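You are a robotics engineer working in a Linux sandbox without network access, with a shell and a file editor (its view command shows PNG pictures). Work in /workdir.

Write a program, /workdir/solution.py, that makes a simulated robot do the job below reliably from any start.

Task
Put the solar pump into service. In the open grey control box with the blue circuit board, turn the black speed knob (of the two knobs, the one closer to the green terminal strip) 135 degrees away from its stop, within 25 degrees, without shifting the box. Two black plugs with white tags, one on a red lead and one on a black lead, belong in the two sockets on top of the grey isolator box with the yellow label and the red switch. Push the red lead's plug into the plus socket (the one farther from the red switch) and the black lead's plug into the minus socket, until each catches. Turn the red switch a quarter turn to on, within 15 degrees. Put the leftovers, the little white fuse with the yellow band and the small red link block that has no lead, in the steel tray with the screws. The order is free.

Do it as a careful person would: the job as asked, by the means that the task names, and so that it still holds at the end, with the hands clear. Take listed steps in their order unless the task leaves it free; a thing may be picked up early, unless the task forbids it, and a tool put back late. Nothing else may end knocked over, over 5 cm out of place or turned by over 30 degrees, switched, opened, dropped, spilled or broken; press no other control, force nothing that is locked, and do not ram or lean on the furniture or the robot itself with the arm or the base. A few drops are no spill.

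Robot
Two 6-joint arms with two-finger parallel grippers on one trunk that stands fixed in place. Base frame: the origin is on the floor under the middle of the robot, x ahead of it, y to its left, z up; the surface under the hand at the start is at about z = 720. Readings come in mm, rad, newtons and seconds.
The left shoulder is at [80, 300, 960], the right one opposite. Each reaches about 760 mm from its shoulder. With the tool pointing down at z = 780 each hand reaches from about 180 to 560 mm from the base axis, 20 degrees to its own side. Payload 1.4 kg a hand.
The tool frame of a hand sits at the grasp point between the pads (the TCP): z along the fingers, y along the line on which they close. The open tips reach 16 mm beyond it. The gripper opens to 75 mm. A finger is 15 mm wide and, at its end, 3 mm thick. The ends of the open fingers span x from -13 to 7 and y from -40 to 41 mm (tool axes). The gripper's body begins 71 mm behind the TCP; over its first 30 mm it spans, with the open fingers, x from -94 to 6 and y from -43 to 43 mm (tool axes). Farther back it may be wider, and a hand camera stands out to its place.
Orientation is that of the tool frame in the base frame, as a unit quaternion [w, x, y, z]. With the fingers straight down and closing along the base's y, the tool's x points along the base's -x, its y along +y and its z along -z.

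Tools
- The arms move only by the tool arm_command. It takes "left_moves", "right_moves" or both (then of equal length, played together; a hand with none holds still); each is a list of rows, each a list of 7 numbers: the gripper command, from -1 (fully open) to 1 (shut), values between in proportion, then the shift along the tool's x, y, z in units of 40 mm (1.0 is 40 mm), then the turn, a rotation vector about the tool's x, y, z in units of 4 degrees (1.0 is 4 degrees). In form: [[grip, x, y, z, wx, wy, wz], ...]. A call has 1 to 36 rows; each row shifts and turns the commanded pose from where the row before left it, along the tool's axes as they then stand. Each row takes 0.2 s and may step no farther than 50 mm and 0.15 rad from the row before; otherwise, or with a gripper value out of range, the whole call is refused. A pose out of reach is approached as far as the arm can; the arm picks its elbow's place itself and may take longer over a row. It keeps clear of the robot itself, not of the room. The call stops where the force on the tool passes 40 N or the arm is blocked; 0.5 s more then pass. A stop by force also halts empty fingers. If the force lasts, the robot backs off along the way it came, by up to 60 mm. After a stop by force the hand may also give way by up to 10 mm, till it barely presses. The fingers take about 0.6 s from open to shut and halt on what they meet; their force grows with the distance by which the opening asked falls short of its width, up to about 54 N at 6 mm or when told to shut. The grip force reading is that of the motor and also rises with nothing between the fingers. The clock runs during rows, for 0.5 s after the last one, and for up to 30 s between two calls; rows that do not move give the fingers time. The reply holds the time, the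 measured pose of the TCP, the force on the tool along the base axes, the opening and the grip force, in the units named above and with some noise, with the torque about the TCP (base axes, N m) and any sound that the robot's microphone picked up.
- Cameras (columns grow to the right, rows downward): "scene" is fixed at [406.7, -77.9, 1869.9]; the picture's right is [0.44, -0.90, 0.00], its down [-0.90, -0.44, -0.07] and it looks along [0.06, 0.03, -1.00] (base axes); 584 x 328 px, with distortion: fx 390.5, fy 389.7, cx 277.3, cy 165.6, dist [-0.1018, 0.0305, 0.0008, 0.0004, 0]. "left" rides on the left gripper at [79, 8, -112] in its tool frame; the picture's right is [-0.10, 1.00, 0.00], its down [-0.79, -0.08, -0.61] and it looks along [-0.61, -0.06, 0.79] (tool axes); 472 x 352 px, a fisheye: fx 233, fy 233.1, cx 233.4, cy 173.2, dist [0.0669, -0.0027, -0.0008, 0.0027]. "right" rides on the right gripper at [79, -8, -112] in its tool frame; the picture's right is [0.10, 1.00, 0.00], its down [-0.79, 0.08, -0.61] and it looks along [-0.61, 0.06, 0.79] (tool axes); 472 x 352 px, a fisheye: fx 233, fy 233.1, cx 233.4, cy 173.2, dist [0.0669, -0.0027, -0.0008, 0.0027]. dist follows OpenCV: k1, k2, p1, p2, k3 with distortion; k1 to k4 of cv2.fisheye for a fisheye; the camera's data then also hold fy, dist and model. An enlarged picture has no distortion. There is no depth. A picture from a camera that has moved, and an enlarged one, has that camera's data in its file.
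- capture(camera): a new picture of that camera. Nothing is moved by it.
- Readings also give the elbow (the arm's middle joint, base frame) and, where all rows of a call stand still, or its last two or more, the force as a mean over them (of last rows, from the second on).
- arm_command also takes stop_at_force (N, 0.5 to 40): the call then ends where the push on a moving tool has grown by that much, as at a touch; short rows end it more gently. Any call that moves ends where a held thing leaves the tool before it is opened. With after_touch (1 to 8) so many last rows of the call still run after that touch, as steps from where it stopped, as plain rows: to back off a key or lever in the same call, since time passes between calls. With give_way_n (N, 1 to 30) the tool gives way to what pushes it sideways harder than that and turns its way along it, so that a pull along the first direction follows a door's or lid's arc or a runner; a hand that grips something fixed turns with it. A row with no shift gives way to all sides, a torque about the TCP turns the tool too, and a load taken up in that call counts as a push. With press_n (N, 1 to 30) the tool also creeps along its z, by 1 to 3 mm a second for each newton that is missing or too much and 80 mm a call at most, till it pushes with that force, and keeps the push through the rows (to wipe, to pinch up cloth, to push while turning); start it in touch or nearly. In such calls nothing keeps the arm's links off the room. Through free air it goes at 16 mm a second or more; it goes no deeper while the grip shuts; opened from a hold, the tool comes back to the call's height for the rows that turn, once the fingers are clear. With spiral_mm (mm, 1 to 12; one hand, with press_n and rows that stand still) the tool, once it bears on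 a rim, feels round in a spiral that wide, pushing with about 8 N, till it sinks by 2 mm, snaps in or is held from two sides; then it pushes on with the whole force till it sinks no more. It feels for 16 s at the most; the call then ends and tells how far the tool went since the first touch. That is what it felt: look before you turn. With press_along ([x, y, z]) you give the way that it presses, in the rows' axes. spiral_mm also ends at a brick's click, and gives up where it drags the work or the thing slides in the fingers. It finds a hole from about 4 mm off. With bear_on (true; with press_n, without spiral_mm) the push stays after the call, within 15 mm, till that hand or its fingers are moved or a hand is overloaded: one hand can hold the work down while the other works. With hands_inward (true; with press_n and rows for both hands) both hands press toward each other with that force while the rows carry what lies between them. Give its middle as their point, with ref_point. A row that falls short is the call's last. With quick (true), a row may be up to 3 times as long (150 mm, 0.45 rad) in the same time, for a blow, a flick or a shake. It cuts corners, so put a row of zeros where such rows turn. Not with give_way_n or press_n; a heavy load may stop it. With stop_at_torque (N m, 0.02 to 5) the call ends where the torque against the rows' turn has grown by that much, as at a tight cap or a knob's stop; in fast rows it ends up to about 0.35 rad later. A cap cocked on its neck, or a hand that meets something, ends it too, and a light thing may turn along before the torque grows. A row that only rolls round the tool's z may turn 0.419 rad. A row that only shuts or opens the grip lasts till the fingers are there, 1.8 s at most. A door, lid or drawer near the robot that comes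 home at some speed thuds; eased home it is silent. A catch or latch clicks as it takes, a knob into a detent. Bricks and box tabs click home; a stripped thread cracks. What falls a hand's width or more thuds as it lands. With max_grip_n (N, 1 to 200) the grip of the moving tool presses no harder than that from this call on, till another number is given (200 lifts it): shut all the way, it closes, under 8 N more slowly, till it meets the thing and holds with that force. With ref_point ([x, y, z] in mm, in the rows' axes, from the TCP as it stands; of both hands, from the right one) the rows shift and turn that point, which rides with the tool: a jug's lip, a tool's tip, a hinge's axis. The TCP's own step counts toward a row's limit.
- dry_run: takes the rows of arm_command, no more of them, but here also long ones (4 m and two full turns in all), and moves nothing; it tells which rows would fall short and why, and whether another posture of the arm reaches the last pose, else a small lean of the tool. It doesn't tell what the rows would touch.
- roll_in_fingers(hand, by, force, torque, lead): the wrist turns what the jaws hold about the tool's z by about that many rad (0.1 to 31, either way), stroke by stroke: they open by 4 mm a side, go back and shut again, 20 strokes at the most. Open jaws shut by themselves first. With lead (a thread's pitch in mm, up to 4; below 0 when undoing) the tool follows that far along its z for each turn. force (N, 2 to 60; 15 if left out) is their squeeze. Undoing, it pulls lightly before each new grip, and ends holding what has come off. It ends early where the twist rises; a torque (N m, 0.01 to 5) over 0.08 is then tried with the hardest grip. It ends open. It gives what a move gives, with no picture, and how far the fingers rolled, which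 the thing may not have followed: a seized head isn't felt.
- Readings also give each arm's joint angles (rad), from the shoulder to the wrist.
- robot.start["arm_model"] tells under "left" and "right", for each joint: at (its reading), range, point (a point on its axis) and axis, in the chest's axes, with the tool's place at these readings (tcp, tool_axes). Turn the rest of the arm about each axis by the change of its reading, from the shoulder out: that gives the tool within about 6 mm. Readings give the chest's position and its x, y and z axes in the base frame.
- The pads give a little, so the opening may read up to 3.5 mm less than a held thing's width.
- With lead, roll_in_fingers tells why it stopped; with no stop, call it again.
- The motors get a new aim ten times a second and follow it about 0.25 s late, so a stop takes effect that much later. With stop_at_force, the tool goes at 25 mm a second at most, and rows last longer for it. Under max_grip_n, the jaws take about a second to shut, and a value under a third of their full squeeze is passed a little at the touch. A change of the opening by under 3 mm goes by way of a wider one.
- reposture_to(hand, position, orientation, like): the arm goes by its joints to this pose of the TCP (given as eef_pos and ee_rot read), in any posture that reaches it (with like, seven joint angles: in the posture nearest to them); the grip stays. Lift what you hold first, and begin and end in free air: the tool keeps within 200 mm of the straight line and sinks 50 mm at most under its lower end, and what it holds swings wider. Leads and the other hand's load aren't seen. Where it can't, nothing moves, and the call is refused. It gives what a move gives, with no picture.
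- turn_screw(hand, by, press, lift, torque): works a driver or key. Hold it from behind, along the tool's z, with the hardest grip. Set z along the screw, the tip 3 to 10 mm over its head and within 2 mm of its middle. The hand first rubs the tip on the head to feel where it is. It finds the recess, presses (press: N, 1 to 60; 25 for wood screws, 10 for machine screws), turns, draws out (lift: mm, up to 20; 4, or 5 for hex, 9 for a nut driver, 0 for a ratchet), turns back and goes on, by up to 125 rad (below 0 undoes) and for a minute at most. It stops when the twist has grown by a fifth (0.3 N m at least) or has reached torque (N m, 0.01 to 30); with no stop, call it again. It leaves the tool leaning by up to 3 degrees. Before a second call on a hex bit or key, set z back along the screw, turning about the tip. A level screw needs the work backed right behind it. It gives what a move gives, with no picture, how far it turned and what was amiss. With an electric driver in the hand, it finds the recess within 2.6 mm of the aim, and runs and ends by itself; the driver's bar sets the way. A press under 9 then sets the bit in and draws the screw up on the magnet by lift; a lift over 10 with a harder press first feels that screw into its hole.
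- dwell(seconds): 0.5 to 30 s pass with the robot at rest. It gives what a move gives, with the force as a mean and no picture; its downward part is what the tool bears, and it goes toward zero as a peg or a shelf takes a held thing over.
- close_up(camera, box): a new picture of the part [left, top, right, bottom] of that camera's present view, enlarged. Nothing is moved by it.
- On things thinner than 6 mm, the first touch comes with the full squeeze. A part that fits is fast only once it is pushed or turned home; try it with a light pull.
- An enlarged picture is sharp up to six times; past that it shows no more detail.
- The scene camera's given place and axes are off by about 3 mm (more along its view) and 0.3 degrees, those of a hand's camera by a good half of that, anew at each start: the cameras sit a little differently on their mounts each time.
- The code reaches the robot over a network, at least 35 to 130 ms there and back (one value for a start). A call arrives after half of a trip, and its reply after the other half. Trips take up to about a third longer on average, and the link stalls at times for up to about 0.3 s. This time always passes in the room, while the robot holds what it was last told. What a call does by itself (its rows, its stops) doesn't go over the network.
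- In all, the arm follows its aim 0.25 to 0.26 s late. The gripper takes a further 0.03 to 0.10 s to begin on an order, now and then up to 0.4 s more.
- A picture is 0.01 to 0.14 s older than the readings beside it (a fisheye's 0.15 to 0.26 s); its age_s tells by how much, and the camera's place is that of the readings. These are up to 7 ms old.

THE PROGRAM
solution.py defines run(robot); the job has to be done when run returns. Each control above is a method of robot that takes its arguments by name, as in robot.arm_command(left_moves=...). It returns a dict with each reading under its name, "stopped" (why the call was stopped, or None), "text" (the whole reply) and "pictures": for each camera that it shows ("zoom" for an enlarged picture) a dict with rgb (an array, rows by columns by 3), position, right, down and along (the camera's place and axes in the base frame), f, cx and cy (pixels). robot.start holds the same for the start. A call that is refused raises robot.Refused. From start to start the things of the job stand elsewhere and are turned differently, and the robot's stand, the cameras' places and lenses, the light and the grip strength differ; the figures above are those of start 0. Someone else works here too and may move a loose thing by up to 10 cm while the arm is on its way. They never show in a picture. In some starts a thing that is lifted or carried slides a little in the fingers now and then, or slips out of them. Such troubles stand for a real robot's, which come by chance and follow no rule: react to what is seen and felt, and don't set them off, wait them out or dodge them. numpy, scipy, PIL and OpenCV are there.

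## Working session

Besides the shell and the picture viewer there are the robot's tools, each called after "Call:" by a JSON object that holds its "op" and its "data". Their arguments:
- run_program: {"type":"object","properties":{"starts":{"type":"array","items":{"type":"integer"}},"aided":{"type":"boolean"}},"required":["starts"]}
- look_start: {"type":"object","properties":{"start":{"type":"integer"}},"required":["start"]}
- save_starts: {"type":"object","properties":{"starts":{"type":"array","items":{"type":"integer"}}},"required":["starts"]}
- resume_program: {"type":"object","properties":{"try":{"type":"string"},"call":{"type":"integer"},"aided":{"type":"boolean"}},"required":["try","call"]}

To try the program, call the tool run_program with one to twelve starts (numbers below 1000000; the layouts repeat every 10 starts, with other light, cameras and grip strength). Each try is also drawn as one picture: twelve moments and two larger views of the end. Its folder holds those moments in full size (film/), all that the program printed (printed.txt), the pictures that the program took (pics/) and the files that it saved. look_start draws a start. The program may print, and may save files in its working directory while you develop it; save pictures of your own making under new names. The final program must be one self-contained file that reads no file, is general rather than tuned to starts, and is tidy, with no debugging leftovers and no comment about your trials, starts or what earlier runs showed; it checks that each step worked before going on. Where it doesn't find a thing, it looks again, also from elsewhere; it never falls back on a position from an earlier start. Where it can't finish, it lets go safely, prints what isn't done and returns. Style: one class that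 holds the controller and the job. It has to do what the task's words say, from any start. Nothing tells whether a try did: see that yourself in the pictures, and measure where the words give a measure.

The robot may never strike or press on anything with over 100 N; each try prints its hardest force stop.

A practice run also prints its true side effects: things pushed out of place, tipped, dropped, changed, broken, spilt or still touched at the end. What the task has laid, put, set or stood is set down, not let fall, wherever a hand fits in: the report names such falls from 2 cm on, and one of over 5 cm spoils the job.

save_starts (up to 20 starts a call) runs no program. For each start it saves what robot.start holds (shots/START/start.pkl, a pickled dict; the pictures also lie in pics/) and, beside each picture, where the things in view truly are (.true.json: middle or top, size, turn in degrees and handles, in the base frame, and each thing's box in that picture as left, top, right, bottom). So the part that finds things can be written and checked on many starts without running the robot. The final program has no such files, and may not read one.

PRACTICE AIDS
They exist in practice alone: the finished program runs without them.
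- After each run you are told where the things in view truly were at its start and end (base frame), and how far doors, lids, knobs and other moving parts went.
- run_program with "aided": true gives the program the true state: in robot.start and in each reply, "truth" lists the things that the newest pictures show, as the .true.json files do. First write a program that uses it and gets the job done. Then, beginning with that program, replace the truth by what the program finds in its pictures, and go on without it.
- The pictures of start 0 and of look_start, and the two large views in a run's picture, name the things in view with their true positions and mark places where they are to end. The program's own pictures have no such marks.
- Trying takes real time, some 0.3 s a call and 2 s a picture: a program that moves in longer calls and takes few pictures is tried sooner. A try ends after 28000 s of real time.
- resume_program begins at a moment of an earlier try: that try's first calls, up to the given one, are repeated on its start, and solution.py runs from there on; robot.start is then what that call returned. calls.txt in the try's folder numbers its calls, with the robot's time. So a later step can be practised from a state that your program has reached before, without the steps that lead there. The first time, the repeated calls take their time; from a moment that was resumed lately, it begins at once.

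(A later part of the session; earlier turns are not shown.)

```bash
cd /workdir && ls && cat src/00_head.py && cat src/05_things.py
```

```text
__pycache__
an1.py
an2.py
an3.py
an4.py
an5.py
an6.py
an7.py
ba.py
ba2.py
ba3.py
build.sh
dev.py
ds.py
exp_insert.py
harness.py
job.py
kin.py
mont.py
mz.sh
pics
reg.py
runs
shots
solution.py
src
start0
t1.py
v
"""Puts the solar pump into service: leftovers in the tray, knob set, plugs in, isolator on.

Lengths are in mm and angles in degrees, except joint angles (rad). Poses are 4x4 matrices in the
base frame. The arms' readings are corrected by a model that is fitted to the cameras' pictures.
"""
from types import SimpleNamespace as Record

import cv2
import numpy as np
from scipy import sparse
from scipy.spatial.transform import Rotation

HANDS = ("left", "right")
SIDE = {"left": 1, "right": -1}
JOINTS = [0, 1, 3, 4, 5, 6]
UP = np.array([0.0, 0.0, 1.0])
BENCH_HEIGHT = 720.0
BENCH_AREA = (130, 860, -560, 620)
STAND_FRONT, STAND_TOP = 170.0, 868.0
FINGER_TIP = 16.0
FULL_OPENING = 75.0
LINK_MASSES = (0.0, 1.2, 1.0, 0.45, 0.4, 0.7)

# Expected spread of the unknowns: the scene camera's turn and shift and the bench's height; for each
# arm its joint offsets, joint sag, base turn and shift and camera turn and shift; for each picture
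# the play in the joints.
ROOM_SPREAD = np.r_[np.radians([0.3] * 3), 3, 3, 5, 6]
ARM_SPREAD = np.r_[np.radians([1, 1.5, 1.5, 3, 3, 3] + [0.15] * 6 + [0.4] * 3), [7] * 3,
                   np.radians([0.17] * 3), [1.7] * 3]
PLAY_SPREAD = np.radians([0.15] * 6)

# Tints: weights on the logarithms of red, green and blue.
BRIGHT = np.array([1.0, 1.0, 1.0])
WHITE = np.array([-0.5, 1.0, 2.0])
YELLOW = np.array([1.5, 1.5, -3.0])
RED = np.array([3.0, -2.0, -1.0])
GREEN = np.array([-3.0, 6.0, -3.0])
BLUE = np.array([-4.0, 0.0, 4.0])


def unit(vector):
    return vector / np.linalg.norm(vector, axis=-1, keepdims=True)


def rotation(vector):
    return cv2.Rodrigues(np.array(vector, float))[0]


def rotation_vector(matrix):
    return Rotation.from_matrix(matrix).as_rotvec()


def about(axis, degrees):
    return rotation(np.radians(degrees) * np.eye(3)["xyz".index(axis)])


def heading(degrees):
    return np.array([np.cos(np.radians(degrees)), np.sin(np.radians(degrees)), 0.0])


def bearing(vector):
    return np.degrees(np.arctan2(vector[1], vector[0]))


def wrap(degrees, period=360.0):
    return (degrees + period / 2) % period - period / 2


def pose(position=(0, 0, 0), axes=np.eye(3)):
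    result = np.eye(4)
    result[:3, :3], result[:3, 3] = axes, position
    return result


def shifted(frame, shift):
    return pose(frame[:3, 3] + shift, frame[:3, :3])


def carry(frame, points):
    return np.asarray(points) @ frame[:3, :3].T + frame[:3, 3]


def pointing(azimuth, tilt, roll=0.0):
    """Tool axes: fingers down, swung out by tilt toward azimuth, then rolled."""
    return about("z", azimuth) @ about("y", -tilt) @ np.diag([-1.0, 1.0, -1.0]) @ about("z", roll)


def blend(first, second, share):
    swing = rotation_vector(second[:3, :3] @ first[:3, :3].T)
    return pose(first[:3, 3] + share * (second[:3, 3] - first[:3, 3]), rotation(share * swing) @ first[:3, :3])


def gap(first, second):
    """Distance and angle between two poses."""
    return (np.linalg.norm(first[:3, 3] - second[:3, 3]),
            np.degrees(np.linalg.norm(rotation_vector(first[:3, :3] @ second[:3, :3].T))))


def blur(image, sigma):
    return cv2.GaussianBlur(image, (0, 0), sigma)


def local_mean(image, valid, sigma):
    weight = valid.astype(np.float32)
    return blur(image * weight, sigma) / (blur(weight, sigma) + 1e-6)


def edge(start, end, height, count=6):
    """Points on a straight edge whose inner side is to its left, each with its outward normal."""
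    start, end = np.array([*start, height], float), np.array([*end, height], float)
    points = start + (np.arange(count)[:, None] + 0.5) / count * (end - start)
    return np.hstack([points, np.tile(np.cross(unit(end - start), UP), (count, 1))])


def flanks(first, last, half_width, height, count=6):
    """Both long edges of a bar that lies along x."""
    return np.vstack([edge((first, -half_width), (last, -half_width), height, count),
                      edge((last, half_width), (first, half_width), height, count)])


def butt(x, half_width, height, facing, count=4):
    """The end of a bar that lies along x."""
    return edge((x, -facing * half_width), (x, facing * half_width), height, count)


def circle(middle, radius, height, first=0, last=360, count=16):
    normals = np.array([heading(first + (i + 0.5) / count * (last - first)) for i in range(count)])
    return np.hstack([np.array([*middle, height]) + radius * normals, normals])


def pattern(seed_tint, seed_size, seed_at, reach, *groups):
    """How a thing looks: groups of edges, each with the tint that is stronger on its inner side. The search
    begins within reach of blobs of seed_tint and seed_size, which lie at seed_at in the thing's frame."""
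    sizes = [len(edges) for _, edges in groups]
    return Record(seed_tint=seed_tint, seed_size=seed_size, seed_at=np.array(seed_at, float), reach=reach,
                  edges=np.vstack([edges for _, edges in groups]), members=np.repeat(np.eye(len(sizes)), sizes, 0),
                  tints=np.repeat([tint for tint, _ in groups], sizes, 0))


# The things, each in its own frame: x along it and z up from the bench. A plug's frame sits at its tip.
FUSE = pattern(YELLOW, 4, (0, 0, 7), 3,
               (YELLOW, flanks(-6, 6, 5, 5)), (YELLOW, butt(7.5, 3.5, 9, 1)), (YELLOW, butt(-7.5, 3.5, 9, -1)),
               (WHITE + BLUE, np.vstack([flanks(9, 18, 5, 5, 4), butt(19, 3, 6, 1)])),
               (WHITE + BLUE, np.vstack([flanks(-18, -9, 5, 5, 4), butt(-19, 3, 6, -1)])))
LINK = pattern(RED, 6, (-6, 0, 10), 7,
               (RED, edge((-15, -7.5), (15, -7.5), 9, 8)), (RED, edge((15, 7.5), (-15, 7.5), 9, 8)),
               (RED, butt(-16, 7, 9, -1, 6)),
               (RED, np.vstack([edge((15.5, -7), (15.5, -3.5), 9, 2), edge((15.5, 3.5), (15.5, 7), 9, 2)])),
               (-RED, np.vstack([flanks(0, 14, 2.5, 9, 4), butt(-3, 2, 11, -1, 2)])))
PLUG = pattern(WHITE, 5, (-84, -8, 8), 5,
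               (-0.7 * BRIGHT, np.vstack([flanks(-56, -11, 8.1, 8, 10), flanks(-8, -1, 5, 8, 2), butt(0, 4, 8, 1)])),
               (WHITE, edge((-67, 3.5), (-85, 3.5), 8)), (WHITE, edge((-76, -3.5), (-67, -3.5), 8, 3)),
               (WHITE, butt(-66, 2.5, 10, 1, 3)), (WHITE, butt(-85.5, 2.5, 10, -1, 3)),
               (WHITE, np.vstack([edge((-92, -5), (-92, -17), 8, 4), edge((-91, -17.5), (-79, -17.5), 8, 4),
                                  edge((-78, -17), (-78, -6), 8, 4)])))
TRAY = pattern(WHITE + BLUE, 24, (0, 0, 5), 20,
               *((BRIGHT, side) for side in (edge((-40, -38), (40, -38), 3, 8), edge((40, 38), (-40, 38), 3, 8),
                                             butt(47.5, 30, 3, 1, 6), butt(-47.5, 30, 3, -1, 6))),
               (BLUE + 0.3 * WHITE, np.vstack([flanks(-42, 42, 42, 10, 5), butt(52, 32, 10, 1), butt(-52, 32, 10, -1)])
                * [1, 1, 1, 4, 4, 4]))
ISOLATOR = pattern(RED, 13, (0, 0, 72), 8,
                   (YELLOW, circle((0, 0), 26.5, 65)), (RED, circle((0, 0), 18.5, 68)),
                   (-BRIGHT, circle((-27, 82.5), 12, 64)), (-BRIGHT, circle((-27, 128), 12, 64)))
```

```bash
cd /workdir && cat src/10_core.py && cat src/20_cam.py
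```

```text
class PumpJob:
    """The controller and the job."""

    def __init__(self, robot):
        self.robot = robot
        self.reading = robot.start
        self.lenses = robot.start["pictures"]
        self.arms = {hand: self.read_arm_model(hand) for hand in HANDS}
        self.room = np.zeros(len(ROOM_SPREAD))
        self.views = []
        self.pairs = np.zeros((0, 8))
        self.random = np.random.default_rng(0)

    # ---------------------------------------------------------------- arm model

    def read_arm_model(self, hand):
        start, lens = self.robot.start, self.lenses[hand]
        model = start["arm_model"][hand]
        chest = pose(start["chest position"], np.transpose(start["chest axes"]))
        tool = pose(model["tcp"], Rotation.from_matrix(np.transpose(model["tool_axes"])).as_matrix())
        return Record(zero=np.array(model["at"])[JOINTS], limits=np.array(model["range"])[JOINTS],
                      points=carry(chest, np.array(model["point"])[JOINTS]),
                      axes=unit(np.array(model["axis"])[JOINTS] @ chest[:3, :3].T), tool=chest @ tool,
                      mount=np.linalg.inv(chest @ tool) @ self.lens_pose(lens), errors=np.zeros(len(ARM_SPREAD)),
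                      aim=self.read_pose(hand), grip=-1.0, band=np.radians([0.2, 0.62, 0.45, 0.38, 0.3, 0.28]))

    def joints(self, hand):
        return np.array(self.reading[hand + "_joint angles"])[JOINTS]

    def read_pose(self, hand):
        w, x, y, z = self.reading[hand + "_ee_rot"]
        return pose(self.reading[hand + "_eef_pos"], Rotation.from_quat([x, y, z, w]).as_matrix())

    def chain(self, hand, joints, base=np.eye(4)):
        """The tool's pose, and a point on and the direction of each joint's axis."""
        arm = self.arms[hand]
        turn, shift = base[:3, :3], base[:3, 3]
        points, axes = np.empty((6, 3)), np.empty((6, 3))
        for i in range(6):
            points[i], axes[i] = turn @ arm.points[i] + shift, turn @ arm.axes[i]
            turn = turn @ rotation(arm.axes[i] * (joints[i] - arm.zero[i]))
            shift = points[i] - turn @ arm.points[i]
        return pose(shift, turn) @ arm.tool, points, axes

    def weight_torques(self, hand, joints):
        tool, points, axes = self.chain(hand, joints)
        middles = np.array([points[0], (points[1] + points[2]) / 2, (points[2] + points[3]) / 2, points[4],
                            points[5], carry(tool, [10, 0, -110])])
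        masses = np.array(LINK_MASSES)
        levers = np.cumsum((middles * masses[:, None])[::-1], 0)[::-1] - points * np.cumsum(masses[::-1])[::-1, None]
        return 9.81e-3 * (levers[:, 0] * axes[:, 1] - levers[:, 1] * axes[:, 0])

    def true_chain(self, hand, joints, play=0.0):
        """As chain, with the arm's errors as they have been fitted."""
        arm = self.arms[hand]
        tilt = rotation(arm.errors[12:15])
        base = pose(arm.points[0] - tilt @ arm.points[0] + arm.errors[15:18], tilt)
        bend = arm.errors[:6] + arm.errors[6:12] * self.weight_torques(hand, joints)
        return self.chain(hand, joints + bend + play, base)

    def tool(self, hand):
        """Where the tool truly is."""
        joints = self.joints(hand)
        return self.true_chain(hand, joints)[0] @ np.linalg.inv(self.chain(hand, joints)[0]) @ self.read_pose(hand)

    def solve(self, hand, goal, seed=None, margin=0.03, model=None):
        """Joint angles that bring the tool to goal, and by how much they miss it."""
        arm, model = self.arms[hand], model or self.true_chain
        low, high = arm.limits[:, 0] + margin, arm.limits[:, 1] - margin
        low[2] = max(low[2], 0.3 + 2 * margin)
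        if seed is None:
            out = goal[:3, 3] - 150 * goal[:3, 2] - arm.points[0]
            seed = np.array([np.radians(bearing(out)) * arm.axes[0, 2], 0.6, 1.5, 0.6, 1.57, 0.0])
        joints = np.array(seed)
        for _ in range(40):
            tool, points, axes = model(hand, joints)
            miss = np.r_[goal[:3, 3] - tool[:3, 3], 200 * rotation_vector(goal[:3, :3] @ tool[:3, :3].T)]
            slopes = np.vstack([np.cross(axes, tool[:3, 3] - points).T, 200 * axes.T])
            step = np.linalg.solve(slopes.T @ slopes + 30 * np.eye(6), slopes.T @ miss)
            stuck = (joints <= low) & (step < 0) | (joints >= high) & (step > 0)
            if stuck.any():
                slopes[:, stuck] = 0
                step = np.linalg.solve(slopes.T @ slopes + 30 * np.eye(6), slopes.T @ miss)
            if np.abs(step).max() < 5e-5:
                break
            joints = np.clip(joints + step * min(1.0, 0.5 / np.abs(step).max()), low, high)
        return joints, np.linalg.norm(miss)

    def reaches(self, hand, *goals, margin=0.08):
        return all(self.solve(hand, goal, margin=margin)[1] < 1 for goal in goals)

    def outward(self, hand, point):
        """The azimuth of a point as seen from the arm's shoulder."""
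        return bearing(point - self.arms[hand].points[0])

    @property
    def bench(self):
        return BENCH_HEIGHT + self.room[6]

    # ---------------------------------------------------------------- motion

    def call(self, control, **arguments):
        reply = getattr(self.robot, control)(**arguments)
        if "left_eef_pos" in reply:
            self.reading = reply
        return reply

    def send(self, hand, aims, rest=1, **options):
        """Plays a list of commanded poses. Returns why the robot stopped, or None."""
        arm, rows = self.arms[hand], []
        for aim in aims:
            distance, angle = gap(arm.aim, aim)
            count = int(max(distance / 45, angle / 8)) + 1
            for between in [blend(arm.aim, aim, (i + 1) / count) for i in range(count)]:
                step = np.linalg.inv(arm.aim) @ between
                rows.append([arm.grip, *step[:3, 3] / 40, *np.degrees(rotation_vector(step[:3, :3])) / 4])
                arm.aim = between
        rows = np.array(rows + [[arm.grip] + [0] * 6] * rest, float).tolist()
        for first in range(0, len(rows), 36):
            reply = self.call("arm_command", **{hand + "_moves": rows[first:first + 36]}, **options)
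            if reply["stopped"]:
                arm.aim = self.read_pose(hand)
            if reply["stopped"]:
                return reply["stopped"]
        return None

    def aimed_joints(self, hand):
        return self.solve(hand, self.arms[hand].aim, self.joints(hand), margin=0.0, model=self.chain)[0]

    def follow(self, hand, path, **options):
        """Takes the joints along a path, each aimed ahead by the dead band of its friction."""
        arm = self.arms[hand]
        before = self.joints(hand)
        lead = np.clip(self.aimed_joints(hand) - before, -arm.band, arm.band)
        aims = []
        for joints in path:
            lead = np.clip(lead + 4 * (joints - before), -arm.band, arm.band)
            aims.append(self.chain(hand, np.clip(joints + lead, *arm.limits.T))[0])
            before = joints
        return self.send(hand, aims, **options)

    def line(self, hand, *goals, step=15.0, **options):
        """Moves the tool along straight lines, by step mm a row."""
        here, joints, path = self.tool(hand), self.joints(hand), []
        for goal in goals:
            distance, angle = gap(here, goal)
            count = int(max(distance, 4 * angle) / step) + 1
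            for i in range(count):
                joints = self.solve(hand, blend(here, goal, (i + 1) / count), joints)[0]
                path.append(joints)
            here = goal
        return self.follow(hand, path, **options)

    def swing(self, hand, goal, step=35.0):
        """Moves the tool along a straight line while the wrist turns the way its joints allow."""
        here, first, last = self.tool(hand), self.joints(hand), self.solve(hand, goal)[0]
        count = int(max(gap(here, goal)[0], 270 * np.abs(last - first).max()) / step) + 1
        path = []
        for share in np.arange(1, count + 1) / count:
            seed = first + share * (last - first)
            between = pose(blend(here, goal, share)[:3, 3], self.true_chain(hand, seed)[0][:3, :3])
            path.append(self.solve(hand, between, seed)[0])
        if self.follow(hand, path) or gap(self.tool(hand), goal)[0] > 30:
            raise RuntimeError(f"the {hand} arm was held up")

    def settle(self, hand, goal, tolerance=0.8, tries=6):
        """Nudges the joints until the tool is within tolerance of goal. Returns the distance left."""
        arm = self.arms[hand]
        for _ in range(tries):
            here, joints = self.tool(hand), self.joints(hand)
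            distance, angle = gap(here, goal)
            if distance < tolerance and angle < 1.5:
                break
            model = self.true_chain(hand, joints)[0]
            need = self.solve(hand, goal @ np.linalg.inv(here) @ model, joints)[0] - joints
            lead = self.aimed_joints(hand) - joints
            turning_back = (lead * np.sign(need) < 0.5 * arm.band) & (np.abs(need) > 0.001)
            lead = np.where(turning_back, 0.6 * arm.band * np.sign(need), lead)
            self.send(hand, [self.chain(hand, np.clip(joints + need + lead, *arm.limits.T))[0]])
        return gap(self.tool(hand), goal)[0]

    def open_to(self, hand, width):
        self.arms[hand].grip = float(1 - 2 * width / FULL_OPENING)
        self.send(hand, [])

    def close(self, hand, force):
        """Shuts the fingers with a force in N and returns the opening that is left."""
        self.arms[hand].grip = 1.0
        self.send(hand, [], rest=6, max_grip_n=force)
        return self.opening(hand)

    def opening(self, hand):
        return self.reading[hand + "_grip_width"]

    def travel(self, hand, goal, height=150.0):
        """Goes to goal by a way that keeps the tool at least height over the bench."""
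        here, level = self.tool(hand), self.bench + height
        if here[2, 3] < level - 5:
            self.line(hand, shifted(here, (level - here[2, 3]) * UP), step=20)
        self.swing(hand, shifted(goal, max(0.0, level - goal[2, 3]) * UP))
        if goal[2, 3] < level:
            self.line(hand, goal, step=20)

    def park(self, hand):
        shoulder = self.arms[hand].points[0]
        spot = np.r_[shoulder[:2], self.bench + 280] + 230 * heading(60 * SIDE[hand])
        if np.linalg.norm(self.tool(hand)[:3, 3] - spot) > 20:
            self.travel(hand, pose(spot, pointing(60 * SIDE[hand], 0)), 200)

    # ---------------------------------------------------------------- cameras

    @staticmethod
    def lens_pose(picture):
        axes = np.transpose([picture["right"], picture["down"], picture["along"]])
        return pose(picture["position"], Rotation.from_matrix(axes).as_matrix())

    def make_view(self, camera, picture):
        return Record(camera=camera, picture=picture, read=self.lens_pose(picture), play=np.zeros(6), marks=None,
                      joints=self.joints(camera) if camera in HANDS else None)

    def mount_error(self, hand):
        errors = self.arms[hand].errors
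        return pose(errors[21:24], rotation(errors[18:21]))

    def eye(self, view):
        """The true pose of the camera that took a view."""
        if view.camera not in HANDS:
            return pose(view.read[:3, 3] + self.room[3:6], rotation(self.room[:3]) @ view.read[:3, :3])
        return (self.true_chain(view.camera, view.joints, view.play)[0]
                @ np.linalg.inv(self.chain(view.camera, view.joints)[0]) @ view.read @ self.mount_error(view.camera))

    def eye_in_tool(self, hand):
        return self.arms[hand].mount @ self.mount_error(hand)

    @staticmethod
    def pixels(picture, local):
        """Where points, given in the camera's axes, show in its picture."""
        x, y, z = local[..., 0], local[..., 1], local[..., 2]
        if picture.get("model") == "fisheye":
            radius = np.hypot(x, y) + 1e-9
            angle = np.arctan2(radius, z)
            scale = angle * np.polyval(np.r_[picture["dist"][::-1], 1], angle ** 2) / radius
            x, y = x * scale, y * scale
        else:
            x, y = x / np.maximum(z, 1e-3), y / np.maximum(z, 1e-3)
            if "dist" in picture:
                k1, k2, p1, p2, k3 = picture["dist"]
                square = np.minimum(x * x + y * y, 4.0)
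                scale = np.polyval([k3, k2, k1, 1], square)
                x, y = (x * scale + 2 * p1 * x * y + p2 * (square + 2 * x * x),
                        y * scale + 2 * p2 * x * y + p1 * (square + 2 * y * y))
        return np.stack([picture["f"] * x + picture["cx"], picture.get("fy", picture["f"]) * y + picture["cy"]], -1)

    def hold_still(self, camera):
        """Waits until a hand's camera is at rest, since a picture is older than its readings."""
        for _ in range(6 if camera in HANDS else 0):
            before = self.read_pose(camera)
            self.call("dwell", seconds=0.5)
            if gap(before, self.read_pose(camera))[0] < 0.5:
                break

    def capture(self, camera):
        self.hold_still(camera)
        return self.make_view(camera, self.call("capture", camera=camera)["pictures"][camera])

    def zoom(self, camera, point, radius):
        """An enlarged view of what lies within radius of a point, or None if the camera cannot see it."""
        self.hold_still(camera)
        lens = self.lenses[camera]
        eye = self.tool(camera) @ self.eye_in_tool(camera) if camera in HANDS else self.eye(self.make_view(camera, lens))
        local = carry(np.linalg.inv(eye), point)
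        middle, half = self.pixels(lens, local), max(12.0, radius * lens["f"] / np.linalg.norm(local))
        size = lens["rgb"].shape[1::-1]
        low, high = np.clip(middle - half, 0, size).astype(int), np.clip(middle + half, 0, size).astype(int)
        if local[2] <= 0 or (high - low).min() < 0.7 * half:
            return None
        reply = self.call("close_up", camera=camera, box=[*low.tolist(), *high.tolist()])
        return self.make_view(camera, reply["pictures"]["zoom"])

    def sample(self, view, points, eye=None):
        """The colours that a view shows at an array of points, and where it shows them past the fingers."""
        local = carry(np.linalg.inv(self.eye(view) if eye is None else eye), points)
        spots = self.pixels(view.picture, local).astype(np.float32)
        rgb = view.picture["rgb"]
        valid = (spots > 1).all(-1) & (spots < np.array(rgb.shape[1::-1]) - 2).all(-1) & (local[..., 2] > 0)
        if eye is None:
            x, _, z = view.read[:3, 3]
            share = np.clip((z - STAND_TOP) / np.maximum(z - points[..., 2], 1), 0, 1)
            valid &= (x + share * (points[..., 0] - x) > STAND_FRONT) | (share == 0)
        if view.camera in HANDS and eye is None:
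            mount = self.eye_in_tool(view.camera)
            rays = local @ mount[:3, :3].T
            hits = mount[:3, 3] + rays * ((7 - mount[0, 3]) / np.minimum(rays[..., 0], -1e-6))[..., None]
            depth, across = FINGER_TIP + 6 - hits[..., 2], np.abs(hits[..., 1])
            valid &= ~((depth > 0) & (across < 46 + 0.6 * depth) & ((across > 30) | (depth > 60)))
            valid &= local[..., 2] > 0.5 * np.linalg.norm(local, axis=-1)
        return cv2.remap(rgb, spots, None, cv2.INTER_LINEAR, borderMode=cv2.BORDER_REPLICATE), valid

    def top_view(self, view, height, scale, middle=None, radius=None):
        """A view redrawn on the level plane at height: columns along x, rows along y, scale mm a pixel."""
        if middle is None:
            x0, x1, y0, y1 = BENCH_AREA
            coarse = np.stack([*np.meshgrid(np.arange(x0, x1, 10.0), np.arange(y0, y1, 10.0))], -1)
            coarse = np.dstack([coarse, np.full(coarse.shape[:2], height)])
            seen = self.sample(view, coarse)[1] & self.near(view, coarse)
            if seen.sum() < 20:
                return None
            (x0, y0), (x1, y1) = coarse[seen].min(0)[:2] - 10, coarse[seen].max(0)[:2] + 10
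        else:
            (x0, y0), (x1, y1) = middle[:2] - radius, middle[:2] + radius
        x, y = np.meshgrid(np.arange(x0, x1, scale), np.arange(y0, y1, scale))
        points = np.dstack([x, y, np.full(x.shape, height)])
        rgb, valid = self.sample(view, points)
        return Record(rgb=rgb, valid=valid & self.near(view, points), origin=points[0, 0], scale=scale,
                      eye=self.eye(view)[:3, 3], log=np.log(rgb.astype(np.float32) + 12))

    def near(self, view, points):
        return (np.linalg.norm(points - view.read[:3, 3], axis=-1) < 480) | (view.camera not in HANDS)

    @staticmethod
    def spot(top, column, row):
        return top.origin + top.scale * np.stack([column, row, 0 * np.asarray(row)], -1)

    # ---------------------------------------------------------------- self-calibration

    def remember(self, view):
        """Keeps a view and pairs its landmarks with those of the views kept before."""
        top = view and self.top_view(view, self.bench + 15, 1.0)
        if not top:
            return
        grey = top.log.mean(2)
        grey = np.clip(128 + 110 * (grey - local_mean(grey, top.valid, 15)) * top.valid, 0, 255).astype(np.uint8)
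        sift = cv2.SIFT_create(contrastThreshold=0.015, edgeThreshold=6, enable_precise_upscale=True)
        found = sift.detect(grey, cv2.erode(top.valid.astype(np.uint8), np.ones((11, 11), np.uint8)))
        found = sorted({key.pt: key for key in found if 2.2 < key.size < 16}.values(), key=lambda key: -key.response)
        found = [cv2.KeyPoint(*key.pt, key.size, 0, key.response, key.octave) for key in found[:900]]
        rays, places, looks = np.zeros((0, 3)), np.zeros((0, 3)), np.zeros((0, 128))
        if found:
            found, looks = sift.compute(grey, found)
            places = self.spot(top, *np.array([key.pt for key in found]).T)
            rays = unit(places - top.eye) @ self.eye(view)[:3, :3]
            looks = np.sqrt(looks / (looks.sum(1, keepdims=True) + 1e-6))
        view.marks = Record(places=places, rays=rays, looks=looks)
        for index, other in enumerate(self.views):
            if np.linalg.norm(other.read[:3, 3] - view.read[:3, 3]) > 25:
                theirs, ours = self.pair_up(other.marks, view.marks)
                ends = np.tile([index, len(self.views)], (len(ours), 1))
                self.pairs = np.vstack([self.pairs, np.hstack([ends, other.marks.rays[theirs], rays[ours]])])
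        self.views.append(view)

    @staticmethod
    def pair_up(first, second):
        if min(len(first.rays), len(second.rays)) < 5:
            return [], []
        likeness = first.looks @ second.looks.T
        likeness[np.linalg.norm(first.places[:, None] - second.places, axis=2) > 100] = 0
        rows, best = np.arange(len(likeness)), likeness.argmax(1)
        score, mutual = likeness[rows, best], likeness.argmax(0)[best] == rows
        likeness[rows, best] = 0
        good = np.flatnonzero(mutual & (score > 0.9) & (1 - score < 0.55 * (1 - likeness.max(1))))
        if len(good) < 4:
            return [], []
        good = good[np.argsort(first.places[good, 1])]
        cells = np.unique(np.round(first.places[good, :2] / 14), axis=0, return_index=True)[1]
        good = good[np.sort(cells)][::len(cells) // 40 + 1]
        return good, best[good]

    def misfits(self, first, second):
        """For each pair of rays, given as origins and directions: how far they pass each other and how
        far over the bench they meet, both in pixels, and that height in mm."""
        (origin_a, ray_a), (origin_b, ray_b) = first, second
        normal = np.cross(ray_a, ray_b)
        sine = np.linalg.norm(normal, axis=1) + 1e-9
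        base = origin_b - origin_a
        reach_a = np.sum(np.cross(base, ray_b) * normal, 1) / sine ** 2
        reach_b = np.sum(np.cross(base, ray_a) * normal, 1) / sine ** 2
        height = (origin_a[:, 2] + reach_a * ray_a[:, 2] + origin_b[:, 2] + reach_b * ray_b[:, 2]) / 2 - self.bench
        pixel = np.hypot(np.clip(reach_a, 150, 300), np.clip(reach_b, 150, 300)) / 233
        return np.stack([np.sum(base * normal, 1) / sine / pixel, height * sine / pixel, height], 1)

    def view_slopes(self, index, eye, count):
        """How a view's turn and shift change with each of the unknowns."""
        view, slopes = self.views[index], np.zeros((6, count))
        if view.camera not in HANDS:
            slopes[:, :6] = np.eye(6)
            return slopes
        _, points, axes = self.true_chain(view.camera, view.joints, view.play)
        joints = np.vstack([axes.T, np.cross(axes, eye[:3, 3] - points).T])
        base = np.eye(6)
        base[3:, :3] = np.cross(np.eye(3), eye[:3, 3] - points[0]).T
        first = len(ROOM_SPREAD) + len(ARM_SPREAD) * HANDS.index(view.camera)
        slopes[:, first:first + len(ARM_SPREAD)] = np.hstack(
            [joints, joints * self.weight_torques(view.camera, view.joints), base, np.kron(np.eye(2), eye[:3, :3])])
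        first = count - 6 * (len(self.views) - index)
        slopes[:, first:first + 6] = joints
        return slopes

    def adjust(self, widths=(1.0, 0.6, 0.4, 0.4)):
        """Fits the errors of arms and cameras so that paired rays meet. Returns the good pairs per camera."""
        unknowns = [self.room, *(self.arms[hand].errors for hand in HANDS), *(view.play for view in self.views)]
        spread = np.r_[ROOM_SPREAD, ARM_SPREAD, ARM_SPREAD, np.tile(PLAY_SPREAD, len(self.views))]
        ends, count = self.pairs[:, :2].astype(int).T, len(self.pairs)
        for width in widths:
            eyes = np.array([self.eye(view) for view in self.views])
            rays = [(eyes[end, :3, 3], np.einsum("nij,nj->ni", eyes[end, :3, :3], self.pairs[:, 2 + 3 * k:5 + 3 * k]))
                    for k, end in enumerate(ends)]
            misfit = self.misfits(*rays)
            changes = []
            for k, (origin, ray) in enumerate(rays):
                nudged = [(origin, ray + 1e-6 * np.cross(axis, ray)) for axis in np.eye(3)]
                nudged += [(origin + 1e-6 * axis, ray) for axis in np.eye(3)]
                changes += [(self.misfits(*((one, rays[1]), (rays[0], one))[k]) - misfit) / 1e-6 for one in nudged]
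            changes = np.stack(changes, -1)
            columns = (6 * ends.T[:, :, None] + np.arange(6)).ravel()
            chain = sparse.csr_matrix(np.vstack([self.view_slopes(i, eye, len(spread)) for i, eye in enumerate(eyes)]))
            weight = width ** 2 / (width ** 2 + misfit[:, 0] ** 2) ** 2
            on_bench = np.maximum(0, 1 - (misfit[:, 2] / (2 + 4 * width)) ** 2) ** 2 * (width < 2)
            normal, pull = np.diag(spread ** -2), np.concatenate(unknowns) / spread ** 2
            for k, share in enumerate((weight, 0.3 * weight * on_bench)):
                slopes = sparse.csr_matrix((changes[:, k].ravel(), (np.repeat(np.arange(count), 12), columns)),
                                           (count, 6 * len(eyes))) @ chain
                if k:
                    rise = -changes[:, 1, 5] - changes[:, 1, 11]
                    slopes += sparse.csr_matrix((rise, (np.arange(count), np.full(count, 6))), slopes.shape)
                normal += (slopes.T @ sparse.diags(share) @ slopes).toarray()
                pull += slopes.T @ (share * misfit[:, k])
            steps = np.split(np.linalg.solve(normal, pull), np.cumsum([len(part) for part in unknowns]))
            for part, step in zip(unknowns, steps):
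                part -= step
        self.dbg = (misfit, np.linalg.inv(normal))
        cameras = np.array([view.camera for view in self.views])[ends[:, np.abs(misfit[:, 0]) < 0.5]]
        return {camera: int((cameras == camera).any(0).sum()) for camera in self.lenses}

    def scene_views(self):
        """Enlarged views of the whole bench from the scene camera."""
        views = (self.zoom("scene", np.array([x, y, self.bench]), 125)
                 for x in (260, 470, 680) for y in (-350, -115, 115, 350))
        return [view for view in views if view]

    def sweep(self, hand):
        """Views of the arm's half of the bench, from postures that differ in every joint."""
        views = []
        self.open_to(hand, FULL_OPENING)
        for x, y, height, swing, tilt, roll in (
                (270, 330, 190, 0, 0, 0), (400, 320, 200, 25, 15, -50), (520, 300, 230, 0, 20, 0),
                (560, 230, 230, -15, 42, 20), (500, 200, 200, 30, 30, 55), (480, 80, 220, -25, 30, -40),
                (420, 60, 170, 10, 10, 70), (330, 20, 190, 0, -10, -10), (260, 130, 170, -30, 10, -80),
                (380, 200, 160, 0, 35, 0)):
            spot = np.array([x, y * SIDE[hand], self.bench + height])
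            axes = pointing(self.outward(hand, spot) + swing * SIDE[hand], tilt, roll * SIDE[hand])
            self.swing(hand, pose(spot, axes))
            views.append(self.capture(hand))
        self.park(hand)
        return views

    def calibrate(self):
        for hand in HANDS:
            self.park(hand)
        for view in self.scene_views() + self.sweep("left") + self.sweep("right"):
            self.remember(view)
        return self.adjust((20, 12, 8, 5, 3, 2.2, 1.5, 1.2, 1.0, 0.8, 0.6, 0.5, 0.4, 0.4))

    def look(self, hand, point, radius, distance=240.0, swing=0.0, least_tilt=0):
        """Takes the hand's camera over a point, as steeply as the arm reaches, for an enlarged view."""
        for tilt in range(least_tilt, 75, 5):
            axes = pointing(self.outward(hand, point) + swing, tilt)
            goal = pose(point - axes @ [79 - 0.21 * distance, 0, distance - 117], axes)
            if self.reaches(hand, goal):
                self.travel(hand, goal, min(150.0, goal[2, 3] - self.bench))
                return self.zoom(hand, point, radius)
        return None
```

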